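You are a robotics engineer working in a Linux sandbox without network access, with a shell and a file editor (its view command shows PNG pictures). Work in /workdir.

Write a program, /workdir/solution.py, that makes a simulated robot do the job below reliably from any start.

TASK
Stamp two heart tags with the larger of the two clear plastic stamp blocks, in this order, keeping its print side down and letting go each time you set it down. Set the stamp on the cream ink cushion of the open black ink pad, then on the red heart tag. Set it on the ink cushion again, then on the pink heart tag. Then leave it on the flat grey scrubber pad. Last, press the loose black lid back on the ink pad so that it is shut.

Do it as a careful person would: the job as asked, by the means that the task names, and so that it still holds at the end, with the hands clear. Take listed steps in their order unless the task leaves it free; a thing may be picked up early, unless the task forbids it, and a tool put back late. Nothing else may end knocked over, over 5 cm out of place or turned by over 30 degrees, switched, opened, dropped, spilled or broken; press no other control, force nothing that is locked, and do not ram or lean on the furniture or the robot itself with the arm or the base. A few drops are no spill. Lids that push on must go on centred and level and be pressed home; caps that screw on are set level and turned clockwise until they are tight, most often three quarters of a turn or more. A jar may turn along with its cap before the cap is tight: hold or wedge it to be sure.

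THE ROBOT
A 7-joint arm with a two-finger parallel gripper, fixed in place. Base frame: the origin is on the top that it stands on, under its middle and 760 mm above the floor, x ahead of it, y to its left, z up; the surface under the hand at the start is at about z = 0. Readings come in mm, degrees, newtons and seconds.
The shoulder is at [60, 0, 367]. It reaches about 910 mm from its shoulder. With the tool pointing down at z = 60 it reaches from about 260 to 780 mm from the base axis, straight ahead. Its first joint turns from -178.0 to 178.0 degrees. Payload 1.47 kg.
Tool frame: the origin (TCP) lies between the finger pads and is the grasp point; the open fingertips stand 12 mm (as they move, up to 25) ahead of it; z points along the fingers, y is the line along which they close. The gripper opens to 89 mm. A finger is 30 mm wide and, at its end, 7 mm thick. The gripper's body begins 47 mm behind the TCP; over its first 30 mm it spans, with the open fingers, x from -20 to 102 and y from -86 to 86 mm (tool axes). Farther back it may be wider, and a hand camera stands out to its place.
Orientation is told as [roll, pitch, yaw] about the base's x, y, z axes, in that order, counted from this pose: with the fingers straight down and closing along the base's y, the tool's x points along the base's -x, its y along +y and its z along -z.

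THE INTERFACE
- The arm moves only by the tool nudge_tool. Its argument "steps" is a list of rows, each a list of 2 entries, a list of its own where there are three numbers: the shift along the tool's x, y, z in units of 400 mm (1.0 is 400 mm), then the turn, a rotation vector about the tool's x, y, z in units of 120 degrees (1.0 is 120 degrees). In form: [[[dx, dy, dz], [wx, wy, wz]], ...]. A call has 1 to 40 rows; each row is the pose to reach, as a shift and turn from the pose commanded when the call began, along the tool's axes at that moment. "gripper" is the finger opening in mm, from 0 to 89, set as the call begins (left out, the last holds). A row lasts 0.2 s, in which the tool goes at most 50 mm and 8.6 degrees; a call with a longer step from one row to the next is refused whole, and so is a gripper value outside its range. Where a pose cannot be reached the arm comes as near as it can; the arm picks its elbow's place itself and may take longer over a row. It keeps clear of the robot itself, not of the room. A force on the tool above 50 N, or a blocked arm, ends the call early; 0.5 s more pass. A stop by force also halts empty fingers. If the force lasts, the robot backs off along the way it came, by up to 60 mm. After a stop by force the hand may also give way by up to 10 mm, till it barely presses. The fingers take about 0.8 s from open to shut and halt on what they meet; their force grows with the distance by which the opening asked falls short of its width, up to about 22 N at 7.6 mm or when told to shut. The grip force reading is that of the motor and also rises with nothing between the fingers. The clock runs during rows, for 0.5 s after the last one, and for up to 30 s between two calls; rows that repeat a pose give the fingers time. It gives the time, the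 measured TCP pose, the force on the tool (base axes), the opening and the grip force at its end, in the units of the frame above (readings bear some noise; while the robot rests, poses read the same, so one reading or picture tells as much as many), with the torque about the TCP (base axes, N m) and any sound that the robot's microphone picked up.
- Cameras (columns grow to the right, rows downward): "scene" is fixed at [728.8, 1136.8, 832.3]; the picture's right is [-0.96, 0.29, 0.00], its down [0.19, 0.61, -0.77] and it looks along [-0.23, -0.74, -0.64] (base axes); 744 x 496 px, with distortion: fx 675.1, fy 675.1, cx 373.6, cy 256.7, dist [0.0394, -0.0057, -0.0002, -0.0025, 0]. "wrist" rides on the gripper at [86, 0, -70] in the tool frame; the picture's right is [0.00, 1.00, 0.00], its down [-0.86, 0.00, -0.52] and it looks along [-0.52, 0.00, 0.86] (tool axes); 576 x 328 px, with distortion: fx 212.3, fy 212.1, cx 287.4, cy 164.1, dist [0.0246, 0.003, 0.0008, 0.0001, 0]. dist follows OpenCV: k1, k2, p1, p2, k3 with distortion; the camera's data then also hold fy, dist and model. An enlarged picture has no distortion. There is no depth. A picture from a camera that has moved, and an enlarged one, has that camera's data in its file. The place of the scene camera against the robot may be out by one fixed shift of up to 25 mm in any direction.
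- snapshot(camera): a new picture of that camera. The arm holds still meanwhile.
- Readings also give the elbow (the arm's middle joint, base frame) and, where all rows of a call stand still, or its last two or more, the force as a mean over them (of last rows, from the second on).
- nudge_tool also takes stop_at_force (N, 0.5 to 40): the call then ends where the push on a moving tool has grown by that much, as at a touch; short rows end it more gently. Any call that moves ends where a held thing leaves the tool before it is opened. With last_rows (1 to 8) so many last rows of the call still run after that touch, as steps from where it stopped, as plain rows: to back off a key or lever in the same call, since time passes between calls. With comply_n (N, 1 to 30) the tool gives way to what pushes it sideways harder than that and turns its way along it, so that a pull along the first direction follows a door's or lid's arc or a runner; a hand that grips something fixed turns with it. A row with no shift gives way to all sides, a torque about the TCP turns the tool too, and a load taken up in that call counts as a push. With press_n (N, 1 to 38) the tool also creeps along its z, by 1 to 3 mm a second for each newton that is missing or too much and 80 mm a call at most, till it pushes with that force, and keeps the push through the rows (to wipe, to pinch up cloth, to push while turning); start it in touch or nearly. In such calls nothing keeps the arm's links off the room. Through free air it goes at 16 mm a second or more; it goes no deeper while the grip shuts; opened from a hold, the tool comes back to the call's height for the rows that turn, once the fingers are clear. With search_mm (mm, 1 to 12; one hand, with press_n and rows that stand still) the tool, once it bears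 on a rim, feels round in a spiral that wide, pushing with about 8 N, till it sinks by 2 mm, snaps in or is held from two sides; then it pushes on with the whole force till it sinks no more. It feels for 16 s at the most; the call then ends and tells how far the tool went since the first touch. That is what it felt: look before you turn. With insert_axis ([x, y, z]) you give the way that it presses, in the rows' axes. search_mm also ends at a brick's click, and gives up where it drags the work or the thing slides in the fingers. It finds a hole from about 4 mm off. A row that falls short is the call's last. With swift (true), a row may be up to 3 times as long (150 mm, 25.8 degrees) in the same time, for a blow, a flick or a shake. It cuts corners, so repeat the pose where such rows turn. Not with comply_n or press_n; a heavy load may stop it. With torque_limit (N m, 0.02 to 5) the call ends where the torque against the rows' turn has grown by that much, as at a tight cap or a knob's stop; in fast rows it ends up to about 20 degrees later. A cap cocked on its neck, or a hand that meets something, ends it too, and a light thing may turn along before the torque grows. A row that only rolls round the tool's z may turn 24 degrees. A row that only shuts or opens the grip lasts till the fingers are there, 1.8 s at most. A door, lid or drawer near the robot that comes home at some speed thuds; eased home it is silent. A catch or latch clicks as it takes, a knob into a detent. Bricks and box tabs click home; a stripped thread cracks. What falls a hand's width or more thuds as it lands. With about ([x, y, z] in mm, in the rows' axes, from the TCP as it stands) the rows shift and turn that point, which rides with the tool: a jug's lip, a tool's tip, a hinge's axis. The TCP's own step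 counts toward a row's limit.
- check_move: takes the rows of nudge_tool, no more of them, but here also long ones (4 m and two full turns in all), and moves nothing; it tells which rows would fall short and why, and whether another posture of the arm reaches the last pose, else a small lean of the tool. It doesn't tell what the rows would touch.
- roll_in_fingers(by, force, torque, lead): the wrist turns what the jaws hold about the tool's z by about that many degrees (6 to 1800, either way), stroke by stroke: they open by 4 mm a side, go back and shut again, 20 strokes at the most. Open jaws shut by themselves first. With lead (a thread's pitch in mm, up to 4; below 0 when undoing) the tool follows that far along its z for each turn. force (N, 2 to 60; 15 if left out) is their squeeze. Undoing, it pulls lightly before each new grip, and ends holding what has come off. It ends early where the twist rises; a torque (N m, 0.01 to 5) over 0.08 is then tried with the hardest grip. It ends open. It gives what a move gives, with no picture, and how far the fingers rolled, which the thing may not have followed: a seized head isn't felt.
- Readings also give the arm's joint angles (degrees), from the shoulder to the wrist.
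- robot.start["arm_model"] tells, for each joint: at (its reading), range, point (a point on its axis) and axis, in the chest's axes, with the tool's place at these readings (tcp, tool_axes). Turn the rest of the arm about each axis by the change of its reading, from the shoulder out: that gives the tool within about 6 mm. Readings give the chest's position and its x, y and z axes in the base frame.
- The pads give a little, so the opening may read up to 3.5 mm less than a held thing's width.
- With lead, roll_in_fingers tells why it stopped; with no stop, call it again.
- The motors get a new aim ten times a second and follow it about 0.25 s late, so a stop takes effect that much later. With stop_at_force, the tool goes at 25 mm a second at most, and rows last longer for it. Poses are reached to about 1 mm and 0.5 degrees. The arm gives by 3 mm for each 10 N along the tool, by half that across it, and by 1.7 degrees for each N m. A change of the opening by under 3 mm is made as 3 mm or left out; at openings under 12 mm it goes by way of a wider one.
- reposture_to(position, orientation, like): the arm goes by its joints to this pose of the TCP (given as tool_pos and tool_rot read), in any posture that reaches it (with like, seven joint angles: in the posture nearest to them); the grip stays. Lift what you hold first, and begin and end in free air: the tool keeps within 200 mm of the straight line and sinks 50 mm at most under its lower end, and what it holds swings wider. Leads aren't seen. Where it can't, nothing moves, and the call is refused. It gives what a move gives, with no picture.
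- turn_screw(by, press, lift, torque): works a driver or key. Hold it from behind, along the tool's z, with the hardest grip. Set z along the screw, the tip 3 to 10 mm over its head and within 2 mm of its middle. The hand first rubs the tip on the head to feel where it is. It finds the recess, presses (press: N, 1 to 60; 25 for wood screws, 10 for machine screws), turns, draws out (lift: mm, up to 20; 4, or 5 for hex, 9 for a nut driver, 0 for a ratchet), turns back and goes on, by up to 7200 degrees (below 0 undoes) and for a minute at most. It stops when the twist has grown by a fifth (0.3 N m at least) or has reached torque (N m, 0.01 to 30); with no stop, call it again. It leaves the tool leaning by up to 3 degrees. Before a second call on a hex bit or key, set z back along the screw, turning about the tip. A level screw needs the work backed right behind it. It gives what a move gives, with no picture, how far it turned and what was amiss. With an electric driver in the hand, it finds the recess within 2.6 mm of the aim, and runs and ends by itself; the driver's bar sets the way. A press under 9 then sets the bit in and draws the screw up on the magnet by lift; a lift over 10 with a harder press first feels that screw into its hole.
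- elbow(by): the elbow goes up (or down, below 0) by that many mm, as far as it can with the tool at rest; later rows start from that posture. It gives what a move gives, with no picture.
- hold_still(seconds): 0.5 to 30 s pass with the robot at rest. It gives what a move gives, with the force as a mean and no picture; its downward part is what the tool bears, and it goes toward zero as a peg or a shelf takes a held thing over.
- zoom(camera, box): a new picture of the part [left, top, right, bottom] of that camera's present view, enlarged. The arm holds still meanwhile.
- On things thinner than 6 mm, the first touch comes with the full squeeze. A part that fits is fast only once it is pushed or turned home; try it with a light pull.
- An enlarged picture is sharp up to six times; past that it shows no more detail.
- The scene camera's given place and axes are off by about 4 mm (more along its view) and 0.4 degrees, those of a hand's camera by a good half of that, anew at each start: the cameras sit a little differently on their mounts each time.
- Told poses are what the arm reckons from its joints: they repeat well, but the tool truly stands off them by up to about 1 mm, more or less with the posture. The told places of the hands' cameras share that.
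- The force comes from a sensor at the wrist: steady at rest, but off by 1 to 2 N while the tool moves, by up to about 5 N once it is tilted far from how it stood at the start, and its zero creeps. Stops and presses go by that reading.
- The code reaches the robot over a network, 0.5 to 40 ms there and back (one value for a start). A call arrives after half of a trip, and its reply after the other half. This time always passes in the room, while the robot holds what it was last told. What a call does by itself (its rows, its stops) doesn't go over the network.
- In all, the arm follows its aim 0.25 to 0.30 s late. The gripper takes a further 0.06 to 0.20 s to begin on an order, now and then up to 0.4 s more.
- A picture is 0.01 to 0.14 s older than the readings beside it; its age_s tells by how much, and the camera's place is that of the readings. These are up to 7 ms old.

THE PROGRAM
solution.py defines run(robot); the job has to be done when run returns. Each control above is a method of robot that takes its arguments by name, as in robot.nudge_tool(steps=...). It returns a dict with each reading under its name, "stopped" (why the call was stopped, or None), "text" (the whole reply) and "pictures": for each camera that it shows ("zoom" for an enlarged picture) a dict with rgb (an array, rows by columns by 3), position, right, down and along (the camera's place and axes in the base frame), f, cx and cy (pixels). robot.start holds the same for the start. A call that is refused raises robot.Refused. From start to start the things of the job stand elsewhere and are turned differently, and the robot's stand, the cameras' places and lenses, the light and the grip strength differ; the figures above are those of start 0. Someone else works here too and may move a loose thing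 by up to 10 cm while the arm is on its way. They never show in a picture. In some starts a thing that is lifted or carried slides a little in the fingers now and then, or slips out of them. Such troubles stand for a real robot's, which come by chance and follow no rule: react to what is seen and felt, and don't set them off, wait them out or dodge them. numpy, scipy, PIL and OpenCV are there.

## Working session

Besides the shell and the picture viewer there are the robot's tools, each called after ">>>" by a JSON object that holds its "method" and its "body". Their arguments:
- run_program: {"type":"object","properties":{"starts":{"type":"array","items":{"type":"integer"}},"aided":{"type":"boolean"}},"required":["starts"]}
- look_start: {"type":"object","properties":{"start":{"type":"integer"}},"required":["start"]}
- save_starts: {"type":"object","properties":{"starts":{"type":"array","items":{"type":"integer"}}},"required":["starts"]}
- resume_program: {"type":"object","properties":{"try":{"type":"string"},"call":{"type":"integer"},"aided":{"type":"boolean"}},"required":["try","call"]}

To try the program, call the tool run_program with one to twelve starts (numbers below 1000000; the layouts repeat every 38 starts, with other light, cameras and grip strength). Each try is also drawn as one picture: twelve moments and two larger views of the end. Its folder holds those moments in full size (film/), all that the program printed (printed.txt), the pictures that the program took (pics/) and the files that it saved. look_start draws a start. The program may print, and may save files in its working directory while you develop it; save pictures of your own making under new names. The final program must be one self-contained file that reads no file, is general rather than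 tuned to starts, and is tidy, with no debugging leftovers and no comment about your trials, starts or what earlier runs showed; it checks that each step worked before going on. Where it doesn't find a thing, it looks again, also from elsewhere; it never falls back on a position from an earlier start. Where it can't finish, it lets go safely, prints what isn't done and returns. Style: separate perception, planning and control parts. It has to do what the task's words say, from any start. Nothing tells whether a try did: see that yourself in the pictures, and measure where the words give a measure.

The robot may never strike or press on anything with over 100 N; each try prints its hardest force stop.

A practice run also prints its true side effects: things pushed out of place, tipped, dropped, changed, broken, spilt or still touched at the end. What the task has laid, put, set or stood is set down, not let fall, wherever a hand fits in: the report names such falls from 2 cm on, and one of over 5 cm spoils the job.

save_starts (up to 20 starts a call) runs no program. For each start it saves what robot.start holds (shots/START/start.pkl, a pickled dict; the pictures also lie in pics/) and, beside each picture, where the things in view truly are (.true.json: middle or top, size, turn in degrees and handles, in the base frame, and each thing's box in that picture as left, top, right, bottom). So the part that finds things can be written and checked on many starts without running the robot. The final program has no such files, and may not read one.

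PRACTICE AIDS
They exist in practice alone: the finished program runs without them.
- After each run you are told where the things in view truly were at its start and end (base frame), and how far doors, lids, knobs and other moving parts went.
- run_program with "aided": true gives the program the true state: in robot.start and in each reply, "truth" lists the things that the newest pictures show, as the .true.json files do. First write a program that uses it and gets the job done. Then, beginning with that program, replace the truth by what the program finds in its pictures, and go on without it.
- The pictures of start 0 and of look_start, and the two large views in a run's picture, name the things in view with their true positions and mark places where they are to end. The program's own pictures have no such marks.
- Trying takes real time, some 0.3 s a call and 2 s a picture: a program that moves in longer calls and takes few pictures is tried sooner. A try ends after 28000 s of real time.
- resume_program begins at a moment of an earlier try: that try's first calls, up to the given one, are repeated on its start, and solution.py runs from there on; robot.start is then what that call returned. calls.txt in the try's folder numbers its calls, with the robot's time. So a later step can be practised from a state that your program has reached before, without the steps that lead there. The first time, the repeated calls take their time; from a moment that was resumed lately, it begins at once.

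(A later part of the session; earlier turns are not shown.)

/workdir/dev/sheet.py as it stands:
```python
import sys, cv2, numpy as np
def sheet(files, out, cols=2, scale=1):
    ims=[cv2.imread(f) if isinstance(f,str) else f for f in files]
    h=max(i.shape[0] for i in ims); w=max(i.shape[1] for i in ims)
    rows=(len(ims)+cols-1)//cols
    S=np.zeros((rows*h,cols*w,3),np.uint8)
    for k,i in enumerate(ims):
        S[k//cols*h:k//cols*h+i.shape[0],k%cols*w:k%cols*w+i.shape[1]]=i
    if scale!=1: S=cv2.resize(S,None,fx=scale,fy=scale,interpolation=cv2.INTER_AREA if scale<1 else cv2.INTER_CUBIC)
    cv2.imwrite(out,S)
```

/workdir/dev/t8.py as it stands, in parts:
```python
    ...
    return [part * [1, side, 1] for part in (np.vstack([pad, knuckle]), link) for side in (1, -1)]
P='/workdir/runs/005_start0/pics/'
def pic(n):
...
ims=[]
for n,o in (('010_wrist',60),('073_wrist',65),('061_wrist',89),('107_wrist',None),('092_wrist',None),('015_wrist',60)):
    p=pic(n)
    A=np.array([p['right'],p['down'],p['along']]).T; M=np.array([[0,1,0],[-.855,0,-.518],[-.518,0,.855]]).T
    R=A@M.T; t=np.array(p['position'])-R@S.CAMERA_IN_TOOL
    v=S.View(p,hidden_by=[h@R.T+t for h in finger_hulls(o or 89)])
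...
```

```bash
cd /workdir && cat > src/10_head.py <<'EOF'
"""Stamp two heart tags with the large clear stamp, park it on the scrubber and shut the ink pad.

Lengths are in mm, angles in degrees and forces in N, in the robot's base frame unless noted.
A tool pose is [x, y, z, yaw, lean]: yaw is the heading of the hand camera's side of the tool,
and lean tips the fingers towards that side.
"""
from dataclasses import dataclass, replace
from functools import cached_property
from itertools import product

import cv2
import numpy as np
from scipy import ndimage, optimize, signal, sparse
from scipy.sparse.csgraph import dijkstra
from scipy.spatial.transform import Rotation

# ======================================================================================
# The robot and the things
# ======================================================================================

X, Y, Z, YAW, LEAN = range(5)
TOOL_AT_ZERO = np.diag([-1.0, 1.0, -1.0])       # tool axes where tool_rot reads zero
SHOULDER = np.array([60.0, 0.0, 367.0])
WRIST_BEHIND_TCP, WRIST_OFF_AXIS, WRIST_REACH = 247.0, 76.0, 649.0
PLATE_CENTRE, PLATE_SIZE, PLATE_TOP = (0.0, 45.0), (270.0, 360.0), 118.0
CAMERA_IN_TOOL = np.array([86.0, 0.0, -70.0])
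WIDE_OPEN, FINGER_HALF_WIDTH = 89.0, 15.0

MAT_TOP = 3.0
LOW_CLUTTER, TALL_CLUTTER = 20.0, 62.0          # heights taken for whatever else lies about
LID_SIZE, LID_HEIGHT = (94.0, 65.0), 11.0
CUSHION_SIZE, CUSHION_TOP = (76.6, 51.5), 14.0
PAD_RIM, PAD_SHUT = 10.3, 5.8                   # the lid's lower edge on the rim and pressed home
FELT_SIZE, SCRUBBER_SIZE, SCRUBBER_TOP = (128.0, 88.0), (140.0, 100.0), 14.0
STAMP_RIMS = ((4.0, 30.7), (12.0, 31.3))        # height and mean radius of the block's two rims


def wrap(angle, period=360.0):
    return (angle + period / 2) % period - period / 2


def heading(angle):
    return np.array([np.cos(np.radians(angle)), np.sin(np.radians(angle))])


def turned(points, angle):
    """Flat points turned counter-clockwise about the origin."""
    c, s = heading(angle)
    return np.asarray(points) @ np.array([[c, s], [-s, c]])


def azimuth(point):
    return np.degrees(np.arctan2(point[Y] - SHOULDER[Y], point[X] - SHOULDER[X]))


def radius(point):
    return np.hypot(point[X] - SHOULDER[X], point[Y] - SHOULDER[Y])


def at_height(points, z):
    points = np.asarray(points, float)
    return np.concatenate([points, np.full(points.shape[:-1] + (1,), z)], axis=-1)


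def make_pose(xy, z, yaw, lean):
    """A pose whose yaw lies within half a turn of straight outward, as the wrist's range does."""
    return np.array([xy[X], xy[Y], z, azimuth(xy) + wrap(yaw - azimuth(xy)), lean], float)


def swivel(pose):
    return pose[YAW] - azimuth(pose)


def shifted(pose, ahead=0.0, up=0.0, left=0.0):
    """The pose moved level towards its camera side, up and to the left."""
    return pose + np.array([*turned((ahead, left), pose[YAW]), up, 0.0, 0.0])


def tool_axes(pose):
    turn = Rotation.from_euler("ZY", [pose[YAW], -pose[LEAN]], degrees=True)
    return turn.as_matrix() * [1, -1, -1]


def tip_reach(opening):
    """How far the fingertips stand ahead of the TCP at an opening."""
    return float(np.interp(opening, [0, 20, 40, 62, 70, 80, 89],
                           [24.2, 25.1, 24.0, 20.5, 18.6, 15.6, 12.2]))


def tip_drop(opening, lean):
    """How far the fingertips' lowest corner hangs under the TCP."""
    c, s = heading(lean)
    return tip_reach(opening) * c + FINGER_HALF_WIDTH * abs(s)


def box_corners(xs, ys, zs):
    return np.array(list(product(xs, ys, zs)), float)


def rounded_rectangle(size, corner, inset=0.0):
    """Outline of a rectangle with round corners, drawn in by inset."""
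    core = np.array(size) / 2 - corner
    return np.array([core * signs + (corner - inset) * heading(90 * quarter + angle)
                     for quarter, signs in enumerate([(1, 1), (-1, 1), (-1, -1), (1, -1)])
                     for angle in np.linspace(0, 90, 5)])


def rounded_block(size, corner, bottom, top, fillet):
    """Points whose convex hull is a block with round corners and a round top edge."""
    rings = [at_height(rounded_rectangle(size, corner), bottom)]
    for c, s in map(heading, (0, 30, 60, 90)):
        rings.append(at_height(rounded_rectangle(size, corner, fillet * (1 - c)), top - fillet * (1 - s)))
    return np.vstack(rings)


def heart_outline():
    half = np.array([(0, -18.7), (5, -15), (10, -10.5), (14.5, -5.2), (18, 0.5), (19.4, 5.5),
                     (18.5, 11), (15, 14.8), (10.5, 16), (7, 15.8), (4.5, 19.2), (0, 20.7)])
    return np.vstack([half, half[-2:0:-1] * [-1, 1]])


def scallop(mean_radius, depth=1.35, count=192):
    """Points and normal directions (radians) of the stamp block's eight-lobed rim."""
    phi = np.linspace(0, 2 * np.pi, count, endpoint=False)
    r = mean_radius + depth * np.cos(8 * phi)
    normal = phi + np.arctan2(8 * depth * np.sin(8 * phi), r)
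    return np.column_stack([r * np.cos(phi), r * np.sin(phi)]), normal


@dataclass(frozen=True, eq=False)
class Grip:
    """How the fingers take a thing."""
    width: float            # opening that holds it
    turn: float             # the tool's yaw against the thing's
    leans: tuple            # leans at which the pads still have a good hold


@dataclass(frozen=True, eq=False)
class Kind:
    """What a thing looks like from above."""
    name: str
    face: np.ndarray        # outline of what it is told by
    footprint: np.ndarray   # outline of the whole thing
    height: float
    period: float           # the turn after which it looks the same
    sure: float             # least score of a true match in an enlarged picture
    rests_at: float = 0.0   # usual height of its foot
    colour: str = ""
    surround: str = ""      # colour round the face; "" for anything but its own
    body: np.ndarray = None  # convex shape whose outline can be measured finely
    grip: Grip = None

    @property
    def extent(self):
        return float(np.linalg.norm(self.footprint, axis=1).max())


PAD_OUTLINE = rounded_rectangle(LID_SIZE, 4.4)
STAMP_OUTLINE = scallop(31.3, count=48)[0]

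STAMP = Kind("large clear stamp", STAMP_OUTLINE, STAMP_OUTLINE, 13.0, 45, 0.3, MAT_TOP,
             grip=Grip(60.0, 22.5, (0, 4, 8, 12, 15, 18, -5, -10)))
LID = Kind("ink pad lid", PAD_OUTLINE, PAD_OUTLINE, LID_HEIGHT, 180, 0.6, colour="black",
           body=rounded_block(LID_SIZE, 4.4, 0.0, LID_HEIGHT, 2.4),
           grip=Grip(65.0, 0.0, (0, 4, 8, 12, 16, 20, 24, 28, -5, -10, -15)))
CUSHION = Kind("ink cushion", rounded_rectangle(CUSHION_SIZE, 1.4), PAD_OUTLINE, CUSHION_TOP, 180, 0.45,
               colour="cream", surround="dark",
               body=rounded_block(CUSHION_SIZE, 1.4, PAD_RIM, CUSHION_TOP, 0.3))
SCRUBBER = Kind("scrubber pad", rounded_rectangle(FELT_SIZE, 3), rounded_rectangle(SCRUBBER_SIZE, 6),
                SCRUBBER_TOP, 180, 0.7, colour="grey", surround="light")
RED_TAG = Kind("red heart tag", heart_outline(), heart_outline(), 0.3, 360, 0.65, MAT_TOP, "red")
PINK_TAG = Kind("pink heart tag", heart_outline(), heart_outline(), 0.3, 360, 0.6, MAT_TOP, "pink")
KINDS = (STAMP, LID, CUSHION, SCRUBBER, RED_TAG, PINK_TAG)


@dataclass(frozen=True, eq=False)
class Sighting:
    """Where a thing was seen."""
    kind: Kind
    xy: np.ndarray
    foot: float
    yaw: float
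    score: float = 0.0

    @property
    def top(self):
        return self.foot + self.kind.height

    def distance(self, other):
        return float(np.linalg.norm(self.xy - other.xy))

    def outline(self, margin=0.0):
        points = self.kind.footprint
        points = points * (1 + margin / np.linalg.norm(points, axis=1, keepdims=True))
        return turned(points, self.yaw) + self.xy

    def solid(self, margin=0.0):
        """Points whose convex hull holds the thing."""
        return np.vstack([at_height(self.outline(margin), z) for z in (self.foot, self.top)])


EOF
cat > src/20_perc.py <<'EOF'
# ======================================================================================
# Perception
# ======================================================================================

def ramp(values, zero, one):
    return np.clip((values - zero) / (one - zero), 0, 1)


def band(values, low, high, soft):
    return ramp(values, low - soft, low) * ramp(values, high + soft, high)


def ground_grid(centre, half, step):
    """Flat points of a square grid, rows along y and columns along x."""
    ticks = np.arange(-np.ceil(half / step), np.ceil(half / step) + 1) * step
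    return np.stack(np.meshgrid(centre[X] + ticks, centre[Y] + ticks), axis=-1)


def fill_hull(image, pixels, value):
    corners = np.round(np.clip(pixels, -5000, 5000)).astype(np.int32)
    return cv2.fillConvexPoly(image, cv2.convexHull(corners), value)


def white_balance(pictures):
    """Channel gains that make the bright, nearly neutral table top grey."""
    pixels = np.vstack([cv2.blur(p["rgb"], (5, 5)).reshape(-1, 3) for p in pictures]) + 1.0
    pale = pixels[(pixels.min(1) > 0.75 * pixels.max(1)) & (pixels.max(1) < 250)]
    table = np.median(pale[pale[:, 1] >= np.median(pale[:, 1])], axis=0)
    return table[1] / table


def finger_hulls(opening):
    """For each finger, points (tool frame) whose hull covers it and its links."""
    inner, tip = opening / 2, tip_reach(opening)
    finger = np.vstack([box_corners((-17, 17), (inner - 2, inner + 9), (tip + 2,)),
                        box_corners((-17, 17), (inner - 4, inner + 14), (tip - 30,)),
                        box_corners((-12, 12), (inner - 4, 68), (-42,))])
    return [finger, finger * [1, -1, 1]]


class View:
    """A picture, its camera and the pixels that the hand does not hide."""

    def __init__(self, picture, shift=(0, 0, 0), gains=(1, 1, 1), hidden_by=()):
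        self.origin = np.asarray(picture["position"], float) + shift
        self.axes = np.array([picture["right"], picture["down"], picture["along"]], float)
        self.focal = np.array([picture["f"], picture.get("fy", picture["f"])], float)
        self.centre = np.array([picture["cx"], picture["cy"]], float)
        self.dist = picture.get("dist", np.zeros(5))
        self.rgb = picture["rgb"].astype(np.float32) * np.float32(gains)
        self.seen = np.ones(self.rgb.shape[:2], np.float32)
        self.seen[:3] = 0
        for part in hidden_by:
            fill_hull(self.seen, self.project(part), 0)

    def project(self, points):
        local = (points - self.origin) @ self.axes.T
        flat = local[..., :2] / np.maximum(local[..., 2:], 1.0)
        x, y = np.moveaxis(np.clip(flat, -4, 4), -1, 0)
        k1, k2, p1, p2, k3 = self.dist
        rr = x * x + y * y
        gain = 1 + rr * (k1 + rr * (k2 + rr * k3))
        return np.stack([x * gain + 2 * p1 * x * y + p2 * (rr + 2 * x * x),
                         y * gain + 2 * p2 * x * y + p1 * (rr + 2 * y * y)],
                        axis=-1) * self.focal + self.centre

    def pixel_size(self, point):
        return float((point - self.origin) @ self.axes[2] / self.focal[0])

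    def flatten(self, image, grid, z):
        """The image as it would lie on a level plane, and where that plane is seen."""
        pixels = self.project(at_height(grid, z)).astype(np.float32)
        flat = cv2.remap(image, pixels, None, cv2.INTER_LINEAR, borderMode=cv2.BORDER_REPLICATE)
        return flat, (cv2.remap(self.seen, pixels, None, cv2.INTER_LINEAR) > 0.99).astype(np.float32)

    @cached_property
    def colours(self):
        """How well each pixel fits each colour name, from 0 to 1."""
        red, green, blue = np.moveaxis(cv2.GaussianBlur(self.rgb, (0, 0), 0.8) + 4, -1, 0)
        warm, cool = np.log(red / green), np.log(blue / green)
        mat = band(warm, -0.7, -0.24, 0.08) * band(cool, 0.04, 0.28, 0.06)
        white = np.percentile(green / (1 - 0.3 * mat), 85)
        level = green / white
        return {
            "mat": mat * ramp(level, 0.2, 0.3),
            "table": band(warm, -0.04, 0.04, 0.04) * band(cool, -0.05, 0.05, 0.04) * ramp(level, 0.5, 0.6),
            "red": ramp(warm, 0.6, 0.75) * band(cool, 0.15, 0.7, 0.1),
            "pink": band(warm, 0.28, 0.55, 0.12) * band(cool, 0.03, 0.22, 0.06) * ramp(level, 0.25, 0.35),
            "cream": band(warm, -0.06, 0.06, 0.06) * band(cool, -0.3, -0.09, 0.05) * ramp(level, 0.5, 0.65),
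            "grey": band(level, 0.25, 0.56, 0.1) * band(cool, -0.15, 0.2, 0.1) * band(warm, -0.2, 0.4, 0.1),
            "black": ramp(level, 0.42, 0.3) * ramp(np.abs(blue - red) / white, 0.13, 0.08)
            * ramp(np.abs(green - red) / white, 0.13, 0.08),
            "dark": ramp(level, 0.65, 0.45),
            "light": ramp(level, 0.45, 0.58),
        }


def correlate(image, template):
    return signal.fftconvolve(image, template[::-1, ::-1], mode="same")


def colour_scores(view, kind, grid, step, foot, yaws):
    """For each yaw, how well the kind's colour fills its face and the surround borders it."""
    border = 5.0
    reach = int((kind.extent + border) / step) + 2
    inner, seen = view.flatten(view.colours[kind.colour], grid, foot + kind.height)
    outer = view.flatten(view.colours[kind.surround], grid, foot + kind.height)[0] if kind.surround else 1 - inner
    scores = np.ones((len(yaws),) + seen.shape, np.float32)
    for score, yaw in zip(scores, yaws):
        face = np.zeros((2 * reach + 1, 2 * reach + 1), np.uint8)
        cv2.fillPoly(face, [np.round((turned(kind.face, yaw) / step + reach) * 16).astype(np.int32)], 1, shift=4)
        around = (cv2.distanceTransform(1 - face, cv2.DIST_L2, 5) * step <= border) & (face == 0)
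        for image, mask in ((inner, face.astype(np.float32)), (outer, around.astype(np.float32))):
            score *= correlate(image * seen, mask) / np.maximum(correlate(seen, mask), 0.5 * mask.sum())
    return scores


def edge_directions(view, grid, step, z):
    """Edge direction on a level plane as a complex number of doubled angle; its size, up to 1,
    tells how clear the edge is, whatever its contrast or polarity."""
    flat, seen = view.flatten(view.rgb, grid, z)
    flat = cv2.GaussianBlur(np.log(flat + 20), (0, 0), 0.55)
    flat = np.dstack([flat.mean(axis=2), 1.5 * (flat[..., 0] - flat[..., 2])])
    slope = cv2.Sobel(flat, cv2.CV_32F, 1, 0) + 1j * cv2.Sobel(flat, cv2.CV_32F, 0, 1)
    energy = ndimage.gaussian_filter((np.abs(slope) ** 2).sum(axis=2), 0.75)
    field = ndimage.gaussian_filter((slope ** 2).sum(axis=2), 0.75)
    noise = np.percentile(energy[seen > 0], 20) if seen.any() else 1.0
    return field / (energy + 2 * noise + 1e-6) * ndimage.minimum_filter(seen, 5)


def rim_scores(view, kind, grid, step, foot, yaws):
    """For each yaw, how much better the edges fit the stamp's lobed rims than with lobes and
    valleys swapped; plain round things gain nothing."""
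    reach = int(kind.extent / step) + 2
    fields = [edge_directions(view, grid, step, foot + z) for z, _ in STAMP_RIMS]

    def fit(yaw):
        total = 0
        for field, (_, size) in zip(fields, STAMP_RIMS):
            points, normals = scallop(size)
            columns, rows = np.round(turned(points, yaw) / step + reach).astype(int).T
            template = np.zeros((2 * reach + 1, 2 * reach + 1), np.complex64)
            np.add.at(template, (rows, columns), np.exp(-2j * (normals + np.radians(yaw))) / len(points))
            total = total + correlate(field, template).real / len(fields)
        return total

    return np.array([fit(yaw) - 0.7 * np.maximum(fit(yaw + kind.period / 2), 0) for yaw in yaws])


def match(view, kind, centre, search, foot, step, yaws, count=1, weight=None):
    """The best separate places of a kind within search of centre."""
    grid = ground_grid(centre, search + kind.extent + 8, step)
    scores = (colour_scores if kind.colour else rim_scores)(view, kind, grid, step, foot, yaws)
    best = scores.max(axis=0) * (np.linalg.norm(grid - centre, axis=-1) <= search)
    if weight is not None:
        best *= cv2.blur(view.flatten(weight, grid, foot)[0], (int(1.6 * kind.extent / step),) * 2)
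    found = []
    for _ in range(count):
        row, column = np.unravel_index(np.argmax(best), best.shape)
        found.append(Sighting(kind, grid[row, column], foot, float(yaws[scores[:, row, column].argmax()]),
                              float(best[row, column])))
        best[np.linalg.norm(grid - grid[row, column], axis=-1) < kind.extent] = 0
    return found


def all_turns(kind):
    return np.linspace(0, kind.period, 18 if kind.colour else 6, endpoint=False)


def likely_places(view, kind, centre, search, count):
    """Places in a plain picture that deserve a closer look."""
    if kind.colour:
        return match(view, kind, centre, search, kind.rests_at, 3.0, all_turns(kind), count)
    clear = 0.5 + 0.5 * np.maximum(view.colours["mat"], view.colours["table"])
    return match(view, kind, centre, search, kind.rests_at + 2, 1.3, all_turns(kind), count, clear)


def measure(view, guess, feet, search=20.0):
    """The best match near a guess in an enlarged picture, for any of the given foot heights."""
    kind, turns = guess.kind, all_turns(guess.kind)
    matches = []
    for foot in feet:
        rough = match(view, kind, guess.xy, search, foot, 1.5 if kind.colour else 0.6, turns)[0]
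        matches += match(view, kind, rough.xy, 3, foot, 0.6, rough.yaw + np.linspace(-0.6, 0.6, 9) * turns[1])
    return max(matches, key=lambda found: found.score)


def posed(body, x, y, z, yaw, pitch):
    return Rotation.from_euler("ZY", [yaw, pitch], degrees=True).apply(body) + [x, y, z]


def silhouette(view, body, params, count=300):
    """Body points along its outline in the picture, and the outward normals there.

    Only the top edge counts: a wall seen at a grazing angle mirrors the table.
    """
    pixels = view.project(posed(body, *params))
    hull = cv2.convexHull(pixels.astype(np.float32), returnPoints=False).ravel()
    sides = pixels[np.roll(hull, -1)] - pixels[hull]
    lengths = np.linalg.norm(sides, axis=1)
    ends = np.cumsum(lengths)
    along = (np.arange(count) + 0.5) / count * ends[-1]
    side = np.searchsorted(ends, along)
    back = ((ends[side] - along) / lengths[side])[:, None]
    points = back * body[hull[side]] + (1 - back) * body[np.roll(hull, -1)[side]]
    normals = sides[side, ::-1] * [1, -1] / lengths[side, None]
    on_top = points[:, Z] > 0.3 * body[:, Z].min() + 0.7 * body[:, Z].max()
    return points[on_top], normals[on_top]


def nearest_edges(view, pixels, normals, reach, sign):
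    """Offsets along the normals to the strongest step in brightness; which tracks are in view,
    and which of them hold a clear step."""
    grey = view.rgb.mean(axis=2)
    offsets = np.arange(-reach - 2, reach + 2.01, 0.5)
    tracks = (pixels[:, None] + offsets[:, None] * normals[:, None]).astype(np.float32)
    profiles = cv2.remap(cv2.GaussianBlur(grey, (0, 0), 0.8), tracks, None, cv2.INTER_CUBIC)
    slopes = sign * ndimage.gaussian_filter1d(profiles, 1.5, axis=1, order=1)
    peaks = slopes[:, 1:-1].argmax(axis=1) + 1
    before, top, after = (slopes[np.arange(len(peaks)), peaks + k] for k in (-1, 0, 1))
    found = offsets[peaks] + 0.25 * (before - after) / np.minimum(before - 2 * top + after, -1e-6)
    seen = cv2.remap(view.seen, tracks, None, cv2.INTER_LINEAR).min(axis=1) > 0.99
    return found, seen, seen & (top > 0.02 * np.percentile(grey, 90)) & (top >= np.maximum(before, after))


def fit_outline(view, guess, free=(X, Y, Z, YAW)):
    """Fit the free ones of [x, y, foot, yaw, pitch] of a kind's body to its edges in the picture.

    Gives a sighting, scored by the share of the visible outline that lies on an edge, and the pitch.
    """
    body, sign = guess.kind.body, -1 if guess.kind.surround == "dark" else 1
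    params, free, share = np.array([*guess.xy, guess.foot, guess.yaw, 0.0]), list(free), 0.0
    for reach in (6.0, 4.0, 2.0, 1.0):
        scale = view.pixel_size(params[:3])
        points, normals = silhouette(view, body, params)
        pixels = view.project(posed(points, *params))
        offsets, seen, sharp = nearest_edges(view, pixels, normals, np.ceil(reach / scale), sign)
        if sharp.sum() < 30:
            return replace(guess, score=0.0), 0.0
        edges = pixels + offsets[:, None] * normals

        def misfit(values):
            trial = params.copy()
            trial[free] = values
            return (((view.project(posed(points, *trial)) - edges) * normals).sum(axis=1) * scale)[sharp]

        fit = optimize.least_squares(misfit, params[free], loss="cauchy", f_scale=reach / 5)
        params[free] = fit.x
        share = np.count_nonzero(np.abs(fit.fun) < max(0.5, scale)) / seen.sum()
    return Sighting(guess.kind, params[:2], params[Z], params[YAW], share), params[LEAN]


def camera_shift(axes, sightings, foot):
    """The hand camera's offset (tool frame) that makes one thing, seen with several tool axes,
    stand at one place and at the given foot height; and the worst disagreement left."""
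    system = np.vstack([np.hstack([-turn, np.eye(3)[:, :2]]) for turn in axes])
    places = np.concatenate([[*seen.xy, seen.foot - foot] for seen in sightings])
    solution = np.linalg.lstsq(system, places, rcond=None)[0]
    return solution[:3], float(np.abs(system @ solution - places).max())


MAP_STEP = 5.0
MAP = ground_grid((450.0, 150.0), 500.0, MAP_STEP)


def map_cells(points):
    """Columns and rows of the map, as real numbers."""
    return (np.asarray(points)[..., :2] - MAP[0, 0]) / MAP_STEP


def largest_patch(mask):
    labels = ndimage.label(ndimage.binary_opening(mask, iterations=2))[0]
    return labels == 1 + np.argmax(np.bincount(labels.ravel(), minlength=2)[1:])


def carve(views, masks, z):
    """Map cells through which, at height z, some view sees one of its masked pixels."""
    shown = [np.multiply(*view.flatten(mask, MAP, z)) for view, mask in zip(views, masks)]
    return np.max(shown, axis=0) > 0.5


def map_clutter(views, things):
    """Heights of what lies about apart from the given things, and which map cells are table.

    Space is free where a view sees bare mat or table through it.
    """
    mat_outline = MAP[largest_patch(carve(views, [view.colours["mat"] for view in views], MAT_TOP))]
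    mat_outline = cv2.convexHull(mat_outline.astype(np.float32))[:, 0]
    along_edges = np.linspace(mat_outline, np.roll(mat_outline, 1, axis=0), 30, axis=1).reshape(-1, 2)
    bare = []
    for view in views:
        table = view.colours["table"].copy()
        cv2.fillPoly(table, [view.project(at_height(along_edges, MAT_TOP)).astype(np.int32)], 0)
        ground = cv2.morphologyEx(np.maximum(table, view.colours["mat"]), cv2.MORPH_CLOSE, np.ones((3, 3)))
        for thing in things:
            fill_hull(ground, view.project(thing.solid(margin=8.0)), 1)
        bare.append(ground)
    free_low, free_high = carve(views, bare, MAT_TOP), carve(views, bare, LOW_CLUTTER)
    surface = MAP[largest_patch(ndimage.binary_closing(free_low, iterations=2))]
    on_table = fill_hull(np.zeros(MAP.shape[:2], np.uint8), map_cells(surface), 1) > 0
    inside = ndimage.binary_erosion(on_table, iterations=3)
    heights = np.full(MAP.shape[:2], MAT_TOP, np.float32)
    heights[ndimage.binary_opening(~free_low & inside, np.ones((2, 2)))] = LOW_CLUTTER
    heights[ndimage.binary_opening(~free_high & inside, np.ones((4, 4)))] = TALL_CLUTTER
    return heights, on_table


EOF
cat > dev/load.py <<'EOF'
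import sys,glob,pickle,json,numpy as np,cv2,types,time
sys.path.insert(0,'/workdir/dev')
from sheet import sheet
np.set_printoptions(precision=2,suppress=True,linewidth=200)
def load():
    src=''.join(open(f).read() for f in sorted(glob.glob('/workdir/src/*.py')))
    m=types.ModuleType('sol'); sys.modules['sol']=m; exec(compile(src,'sol','exec'),m.__dict__); return m
S=load()
def mkview(x,gains,shift=(0,0,0)):
    p,R=x['pose']; return S.View(x['pic'],R@np.array(shift,float),gains,[h@R.T+p for h in S.finger_hulls(x['grip'])])
NAMES={'large clear stamp':S.STAMP,'watermark ink pad':S.CUSHION,'red':S.RED_TAG,'pink':S.PINK_TAG,'stamp scrubber':S.SCRUBBER,'ink pad lid':S.LID}
def runs():
    for f in sorted(glob.glob('/workdir/runs/007_*/data.pkl')):
        d=pickle.load(open(f,'rb')); T={**d[0]['truth'],**d[-1]['truth']}
        g=S.white_balance([x['pic'] for x in d if x['tag']=='survey'])
        yield f.split('/')[-2],d,T,g
def things(T):
    return {k:S.Sighting(k,np.array(T[n]['centre'][:2]),k.rests_at,T[n]['yaw']) for n,k in NAMES.items()}
def picture(path):
    j=json.load(open(path+'.json')); j['rgb']=cv2.imread(path+'.png')[...,::-1].copy(); return j
def bgr(v,gamma=1):
    im=((v.rgb.clip(0,255)/255)**gamma*255).astype(np.uint8)[...,::-1].copy()
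    cs,_=cv2.findContours((v.seen==0).astype(np.uint8),cv2.RETR_LIST,cv2.CHAIN_APPROX_NONE); cv2.drawContours(im,cs,-1,(0,0,255),1); return im
EOF
cd dev && cat > t11.py <<'EOF'
from load import *
ims=[]
for name,d,T,g in runs():
    V=[mkview(x,g) for x in d if x['tag']=='survey']; th=things(T)
    t=time.time(); out=name
    for k,s in th.items():
        c=sorted([p for v in V for p in S.likely_places(v,k,v.origin[:2],400,3)],key=lambda p:-p.score)
        rank=[i for i,p in enumerate(c) if p.distance(s)<18]
        f=[p.score for p in c if p.distance(s)>18]
        out+=' | %s r%d %.2f/%.2f'%(k.name[:4],rank[0] if rank else -1,c[rank[0]].score if rank else 0,f[0])
    t1=time.time()-t
    H,on=S.map_clutter(V,th.values())
    print(out,'%.1f %.1f'%(t1,time.time()-t-t1))
    im=np.zeros(H.shape+(3,),np.uint8); im[on]=200; im[H>10]=(0,200,255); im[H>40]=(0,0,255)
    im=cv2.resize(im,None,fx=2,fy=2,interpolation=cv2.INTER_NEAREST)
    for n,t in T.items():
        if 'size' in t and t.get('tilt',0)<10:
            o=S.turned(S.rounded_rectangle(t['size'][:2],1),t['yaw'])+t['centre'][:2]
            cv2.polylines(im,[(S.map_cells(o)*2+1).astype(np.int32)],True,(255,0,0) if n in NAMES else (0,0,0),1)
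    ims.append(im[::-1])
sheet(ims,'a.png',4)
EOF
python3 t11.py
```

```text
007_start1 | larg r-1 0.00/0.38 | ink  r0 0.82/0.18 | red  r0 0.58/0.23 | pink r0 0.71/0.32 | scru r0 0.90/0.56 | ink  r0 0.75/0.62 5.3 0.0
007_start11 | larg r7 0.33/0.41 | ink  r0 0.72/0.07 | red  r0 0.63/0.30 | pink r0 0.72/0.29 | scru r0 0.95/0.47 | ink  r0 0.72/0.70 3.7 0.0
007_start12 | larg r6 0.32/0.38 | ink  r0 0.82/0.12 | red  r0 0.63/0.29 | pink r0 0.72/0.29 | scru r0 0.94/0.47 | ink  r0 0.76/0.63 3.6 0.0
007_start16 | larg r0 0.41/0.38 | ink  r0 0.84/0.16 | red  r0 0.66/0.28 | pink r0 0.69/0.30 | scru r0 0.94/0.48 | ink  r0 0.73/0.69 3.8 0.0
007_start17 | larg r6 0.30/0.34 | ink  r0 0.68/0.13 | red  r0 0.59/0.24 | pink r0 0.70/0.29 | scru r0 0.90/0.46 | ink  r0 0.76/0.63 5.6 0.0
007_start21 | larg r0 0.32/0.30 | ink  r0 0.65/0.12 | red  r0 0.51/0.32 | pink r0 0.69/0.28 | scru r0 0.93/0.49 | ink  r0 0.78/0.62 4.4 0.0
007_start24 | larg r5 0.33/0.38 | ink  r0 0.81/0.07 | red  r0 0.61/0.20 | pink r0 0.70/0.29 | scru r0 0.93/0.48 | ink  r0 0.76/0.63 3.4 0.0
007_start27 | larg r1 0.38/0.38 | ink  r0 0.77/0.11 | red  r0 0.61/0.27 | pink r0 0.73/0.31 | scru r0 0.96/0.57 | ink  r0 0.74/0.64 3.3 0.0
007_start3 | larg r3 0.30/0.32 | ink  r0 0.71/0.11 | red  r0 0.60/0.21 | pink r0 0.71/0.29 | scru r0 0.86/0.56 | ink  r0 0.75/0.63 3.6 0.0
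007_start30 | larg r0 0.44/0.40 | ink  r0 0.76/0.06 | red  r0 0.64/0.31 | pink r0 0.71/0.26 | scru r0 0.89/0.71 | ink  r0 0.74/0.63 3.5 0.0
007_start5 | larg r0 0.40/0.37 | ink  r0 0.76/0.11 | red  r0 0.68/0.29 | pink r0 0.70/0.28 | scru r0 0.93/0.49 | ink  r0 0.70/0.64 3.4 0.0
007_start8 | larg r1 0.29/0.30 | ink  r0 0.77/0.22 | red  r0 0.58/0.11 | pink r0 0.71/0.31 | scru r0 0.93/0.55 | ink  r0 0.78/0.63 3.3 0.0
```

View /workdir/dev/a.png

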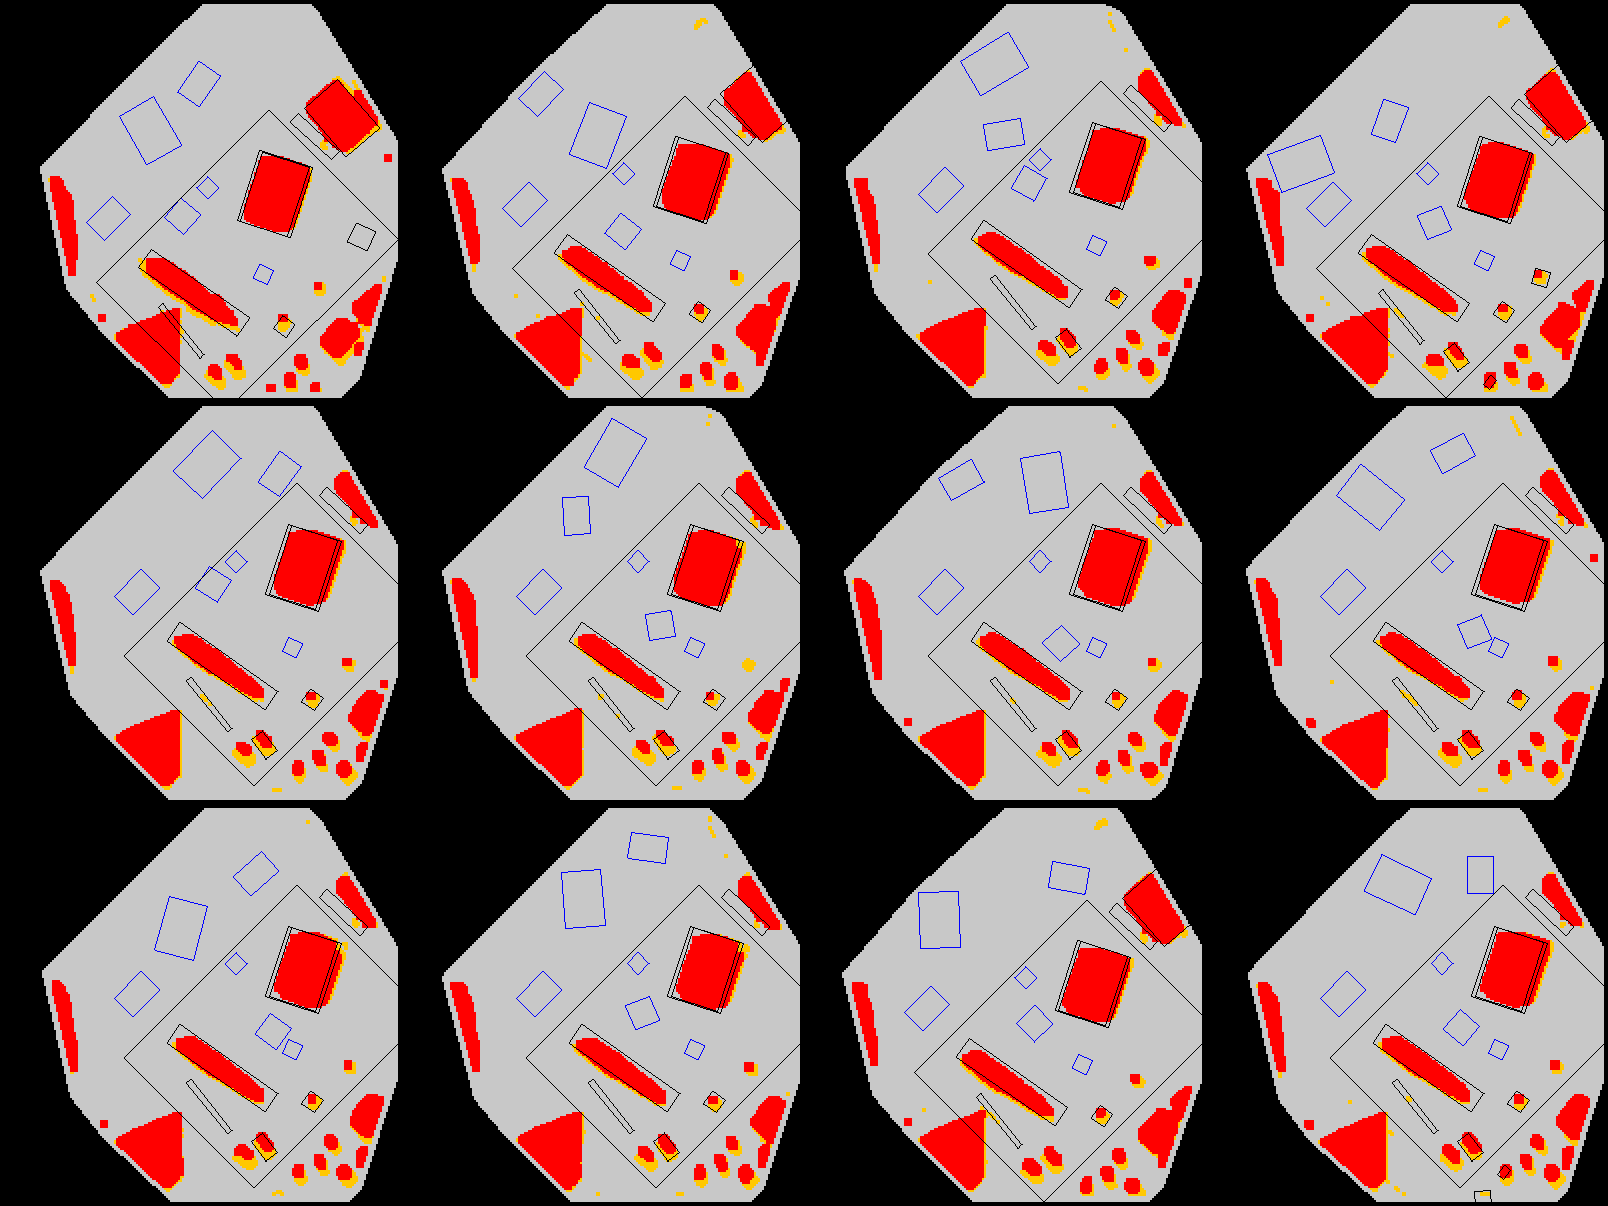

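```bash
cd /workdir/dev && cat > t12.py <<'EOF'
from load import *
ims=[]
for name,d,T,g in list(runs())[:2]:
    V=[mkview(x,g) for x in d if x['tag']=='survey']; th=things(T)
    for v in V[:2]+V[3:]:
        im=bgr(v)
        for p in S.likely_places(v,S.STAMP,v.origin[:2],400,5):
            u=tuple(v.project(np.r_[p.xy,10]).astype(int).tolist()); cv2.circle(im,u,18,(0,255,0),1); cv2.putText(im,'%.2f'%p.score,u,0,.45,(0,0,255),1)
        cv2.circle(im,tuple(v.project(np.r_[th[S.STAMP].xy,10]).astype(int).tolist()),24,(255,0,255),1)
        ims.append(im)
sheet(ims,'a.png',3)
EOF
python3 t12.py
```

```text
(no output)
```

View /workdir/dev/a.png

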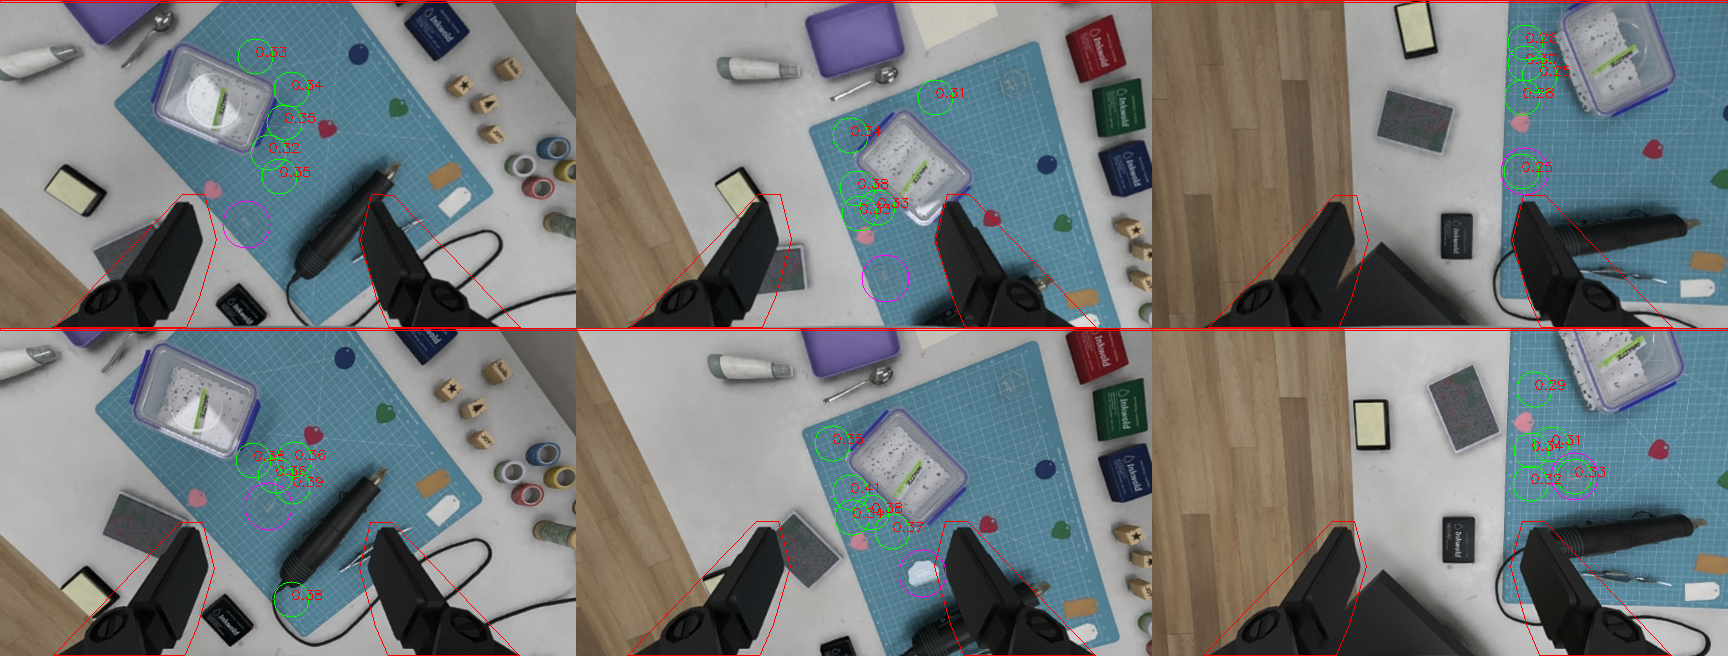

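```bash
cd /workdir/dev && cat > t13.py <<'EOF'
from load import *
def raw(view,grid,step,foot,yaws):
    reach = int(33 / step) + 2
    fields = [S.edge_directions(view, grid, step, foot + z) for z, _ in S.STAMP_RIMS]
    def fit(yaw):
        total = 0
        for field, (_, size) in zip(fields, S.STAMP_RIMS):
            points, normals = S.scallop(size)
            columns, rows = np.round(S.turned(points, yaw) / step + reach).astype(int).T
            template = np.zeros((2 * reach + 1, 2 * reach + 1), np.complex64)
            np.add.at(template, (rows, columns), np.exp(-2j * (normals + np.radians(yaw))) / len(points))
            total = total + S.correlate(field, template).real / len(fields)
        return total
    return np.array([fit(y) for y in yaws])
def ev(v,c,foot):
    grid=S.ground_grid(c,120,.6); r=raw(v,grid,.6,foot,np.arange(0,45,7.5))
    near=np.linalg.norm(grid-c,axis=-1)<14
    o=''
    for sc in (r.max(0),(r-.7*np.maximum(np.roll(r,3,0),0)).max(0)):
        k=np.unravel_index((sc*near).argmax(),sc.shape)
        o+=' %.2f/%.2f %s'%(sc[near].max(),sc[~near].max(),grid[k]-c)
    return o
for name,d,T,g in list(runs())[:6]:
    out=name
    for x in d:
        if x.get('name')=='large clear stamp':
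            out+=' |'+ev(mkview(x,g),np.array(T['large clear stamp']['centre'][:2]),3)
        if x.get('name')=='red':
            out+=' |RED'+ev(mkview(x,g),np.array(T['red']['centre'][:2]),3)[:10]
    print(out)
P='/workdir/runs/005_start0/pics/'
g=S.white_balance([picture(P+'061_wrist'),picture(P+'015_wrist')])
M=np.array([[0,1,0],[-.855,0,-.518],[-.518,0,.855]]).T
ims=[]
for n,o,held,foot in (('004',89,0,3),('011',60,1,0),('016',60,1,0),('024',78,0,14),('031',60,1,0),('036',60,1,0),('044',78,0,3),('051',60,1,0),('055',60,1,0)):
    w=picture(P+'%03d_wrist'%(int(n)-1)); A=np.array([w['right'],w['down'],w['along']]).T; R=A@M.T; t=np.array(w['position'])-R@S.CAMERA_IN_TOOL
    v=S.View(picture(P+n+'_zoom'),(0,0,0),g,[h@R.T+t for h in S.finger_hulls(o)])
    print(n,t,ev(v,t[:2],t[2]-24 if held else foot)); ims.append(bgr(v))
sheet(ims,'a.png',3)
EOF
python3 t13.py
```

```text
007_start1 | 0.74/0.37 [-1.8  4.2] 0.53/0.34 [-1.8  4.2] |RED 0.34/0.45 | 0.82/0.34 [-1.8  4.2] 0.57/0.31 [-1.8  3.6] | 0.80/0.33 [-3.6 -1.8] 0.57/0.31 [-3.6 -1.8]
007_start11 | 0.82/0.40 [ 0.6 -0.6] 0.59/0.38 [ 1.2 -0.6] |RED 0.39/0.43 | 0.83/0.35 [ 1.2 -0.6] 0.59/0.35 [ 1.8 -1.2] | 0.84/0.38 [0.6 0.6] 0.67/0.34 [0.6 0.6]
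007_start12 | 0.83/0.37 [-4.8  0.6] 0.63/0.35 [-4.2  0.6] |RED 0.36/0.39 | 0.83/0.32 [-2.4 -0.6] 0.65/0.30 [-2.4 -0.6] | 0.82/0.33 [-1.2 -1.8] 0.66/0.30 [-1.2 -1.2]
007_start16 | 0.83/0.38 [0.  1.2] 0.63/0.38 [0.  1.2] |RED 0.37/0.41 | 0.83/0.37 [-0.6  0. ] 0.65/0.32 [0. 0.] | 0.82/0.31 [ 0.6 -0.6] 0.65/0.30 [ 0.6 -0.6]
007_start17 | 0.69/0.38 [-0.6  1.8] 0.47/0.35 [-0.6  1.8] |RED 0.35/0.39 | 0.80/0.31 [-1.2 -0.6] 0.57/0.30 [-1.2 -0.6] | 0.79/0.30 [ 0.  -2.4] 0.57/0.29 [ 0.  -2.4]
007_start21 | 0.83/0.41 [-2.4  0. ] 0.64/0.41 [-2.4 -0.6] |RED 0.40/0.43 | 0.77/0.33 [-2.4 -1.2] 0.58/0.30 [-1.8 -1.2] | 0.77/0.35 [ 0.6 -4.2] 0.59/0.34 [ 0.6 -3.6]
004 [563.6  109.18  90.62]  0.71/0.29 [-1.2 -4.2] 0.51/0.29 [-1.2 -4.2]
011 [563.91 109.97  53.44]  0.37/0.17 [-2.4 -4.8] 0.29/0.16 [-1.8 -4.8]
016 [526.39 502.1   99.9 ]  0.18/0.31 [-0.6 -3.6] 0.15/0.22 [-0.6 -3.6]
024 [529.02 502.85  91.61]  0.74/0.40 [-1.2 -5.4] 0.54/0.27 [-1.8 -5.4]
031 [528.66 501.15  63.1 ]  0.32/0.23 [-3.6 -5.4] 0.20/0.16 [-3.6 -5.4]
036 [678.53  40.37 102.32]  0.20/0.14 [-0.6 -5.4] 0.13/0.13 [-1.2 -3.6]
044 [678.38  38.13  90.74]  0.68/0.36 [ 0.6 -3. ] 0.54/0.36 [ 0.6 -3. ]
051 [677.08  38.61  53.64]  0.17/0.24 [10.2  4.8] 0.15/0.24 [ 6.6 -4.8]
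055 [467.78 371.31 101.29]  0.08/0.27 [ -8.4 -10.2] 0.07/0.18 [-4.8 -8.4]
```

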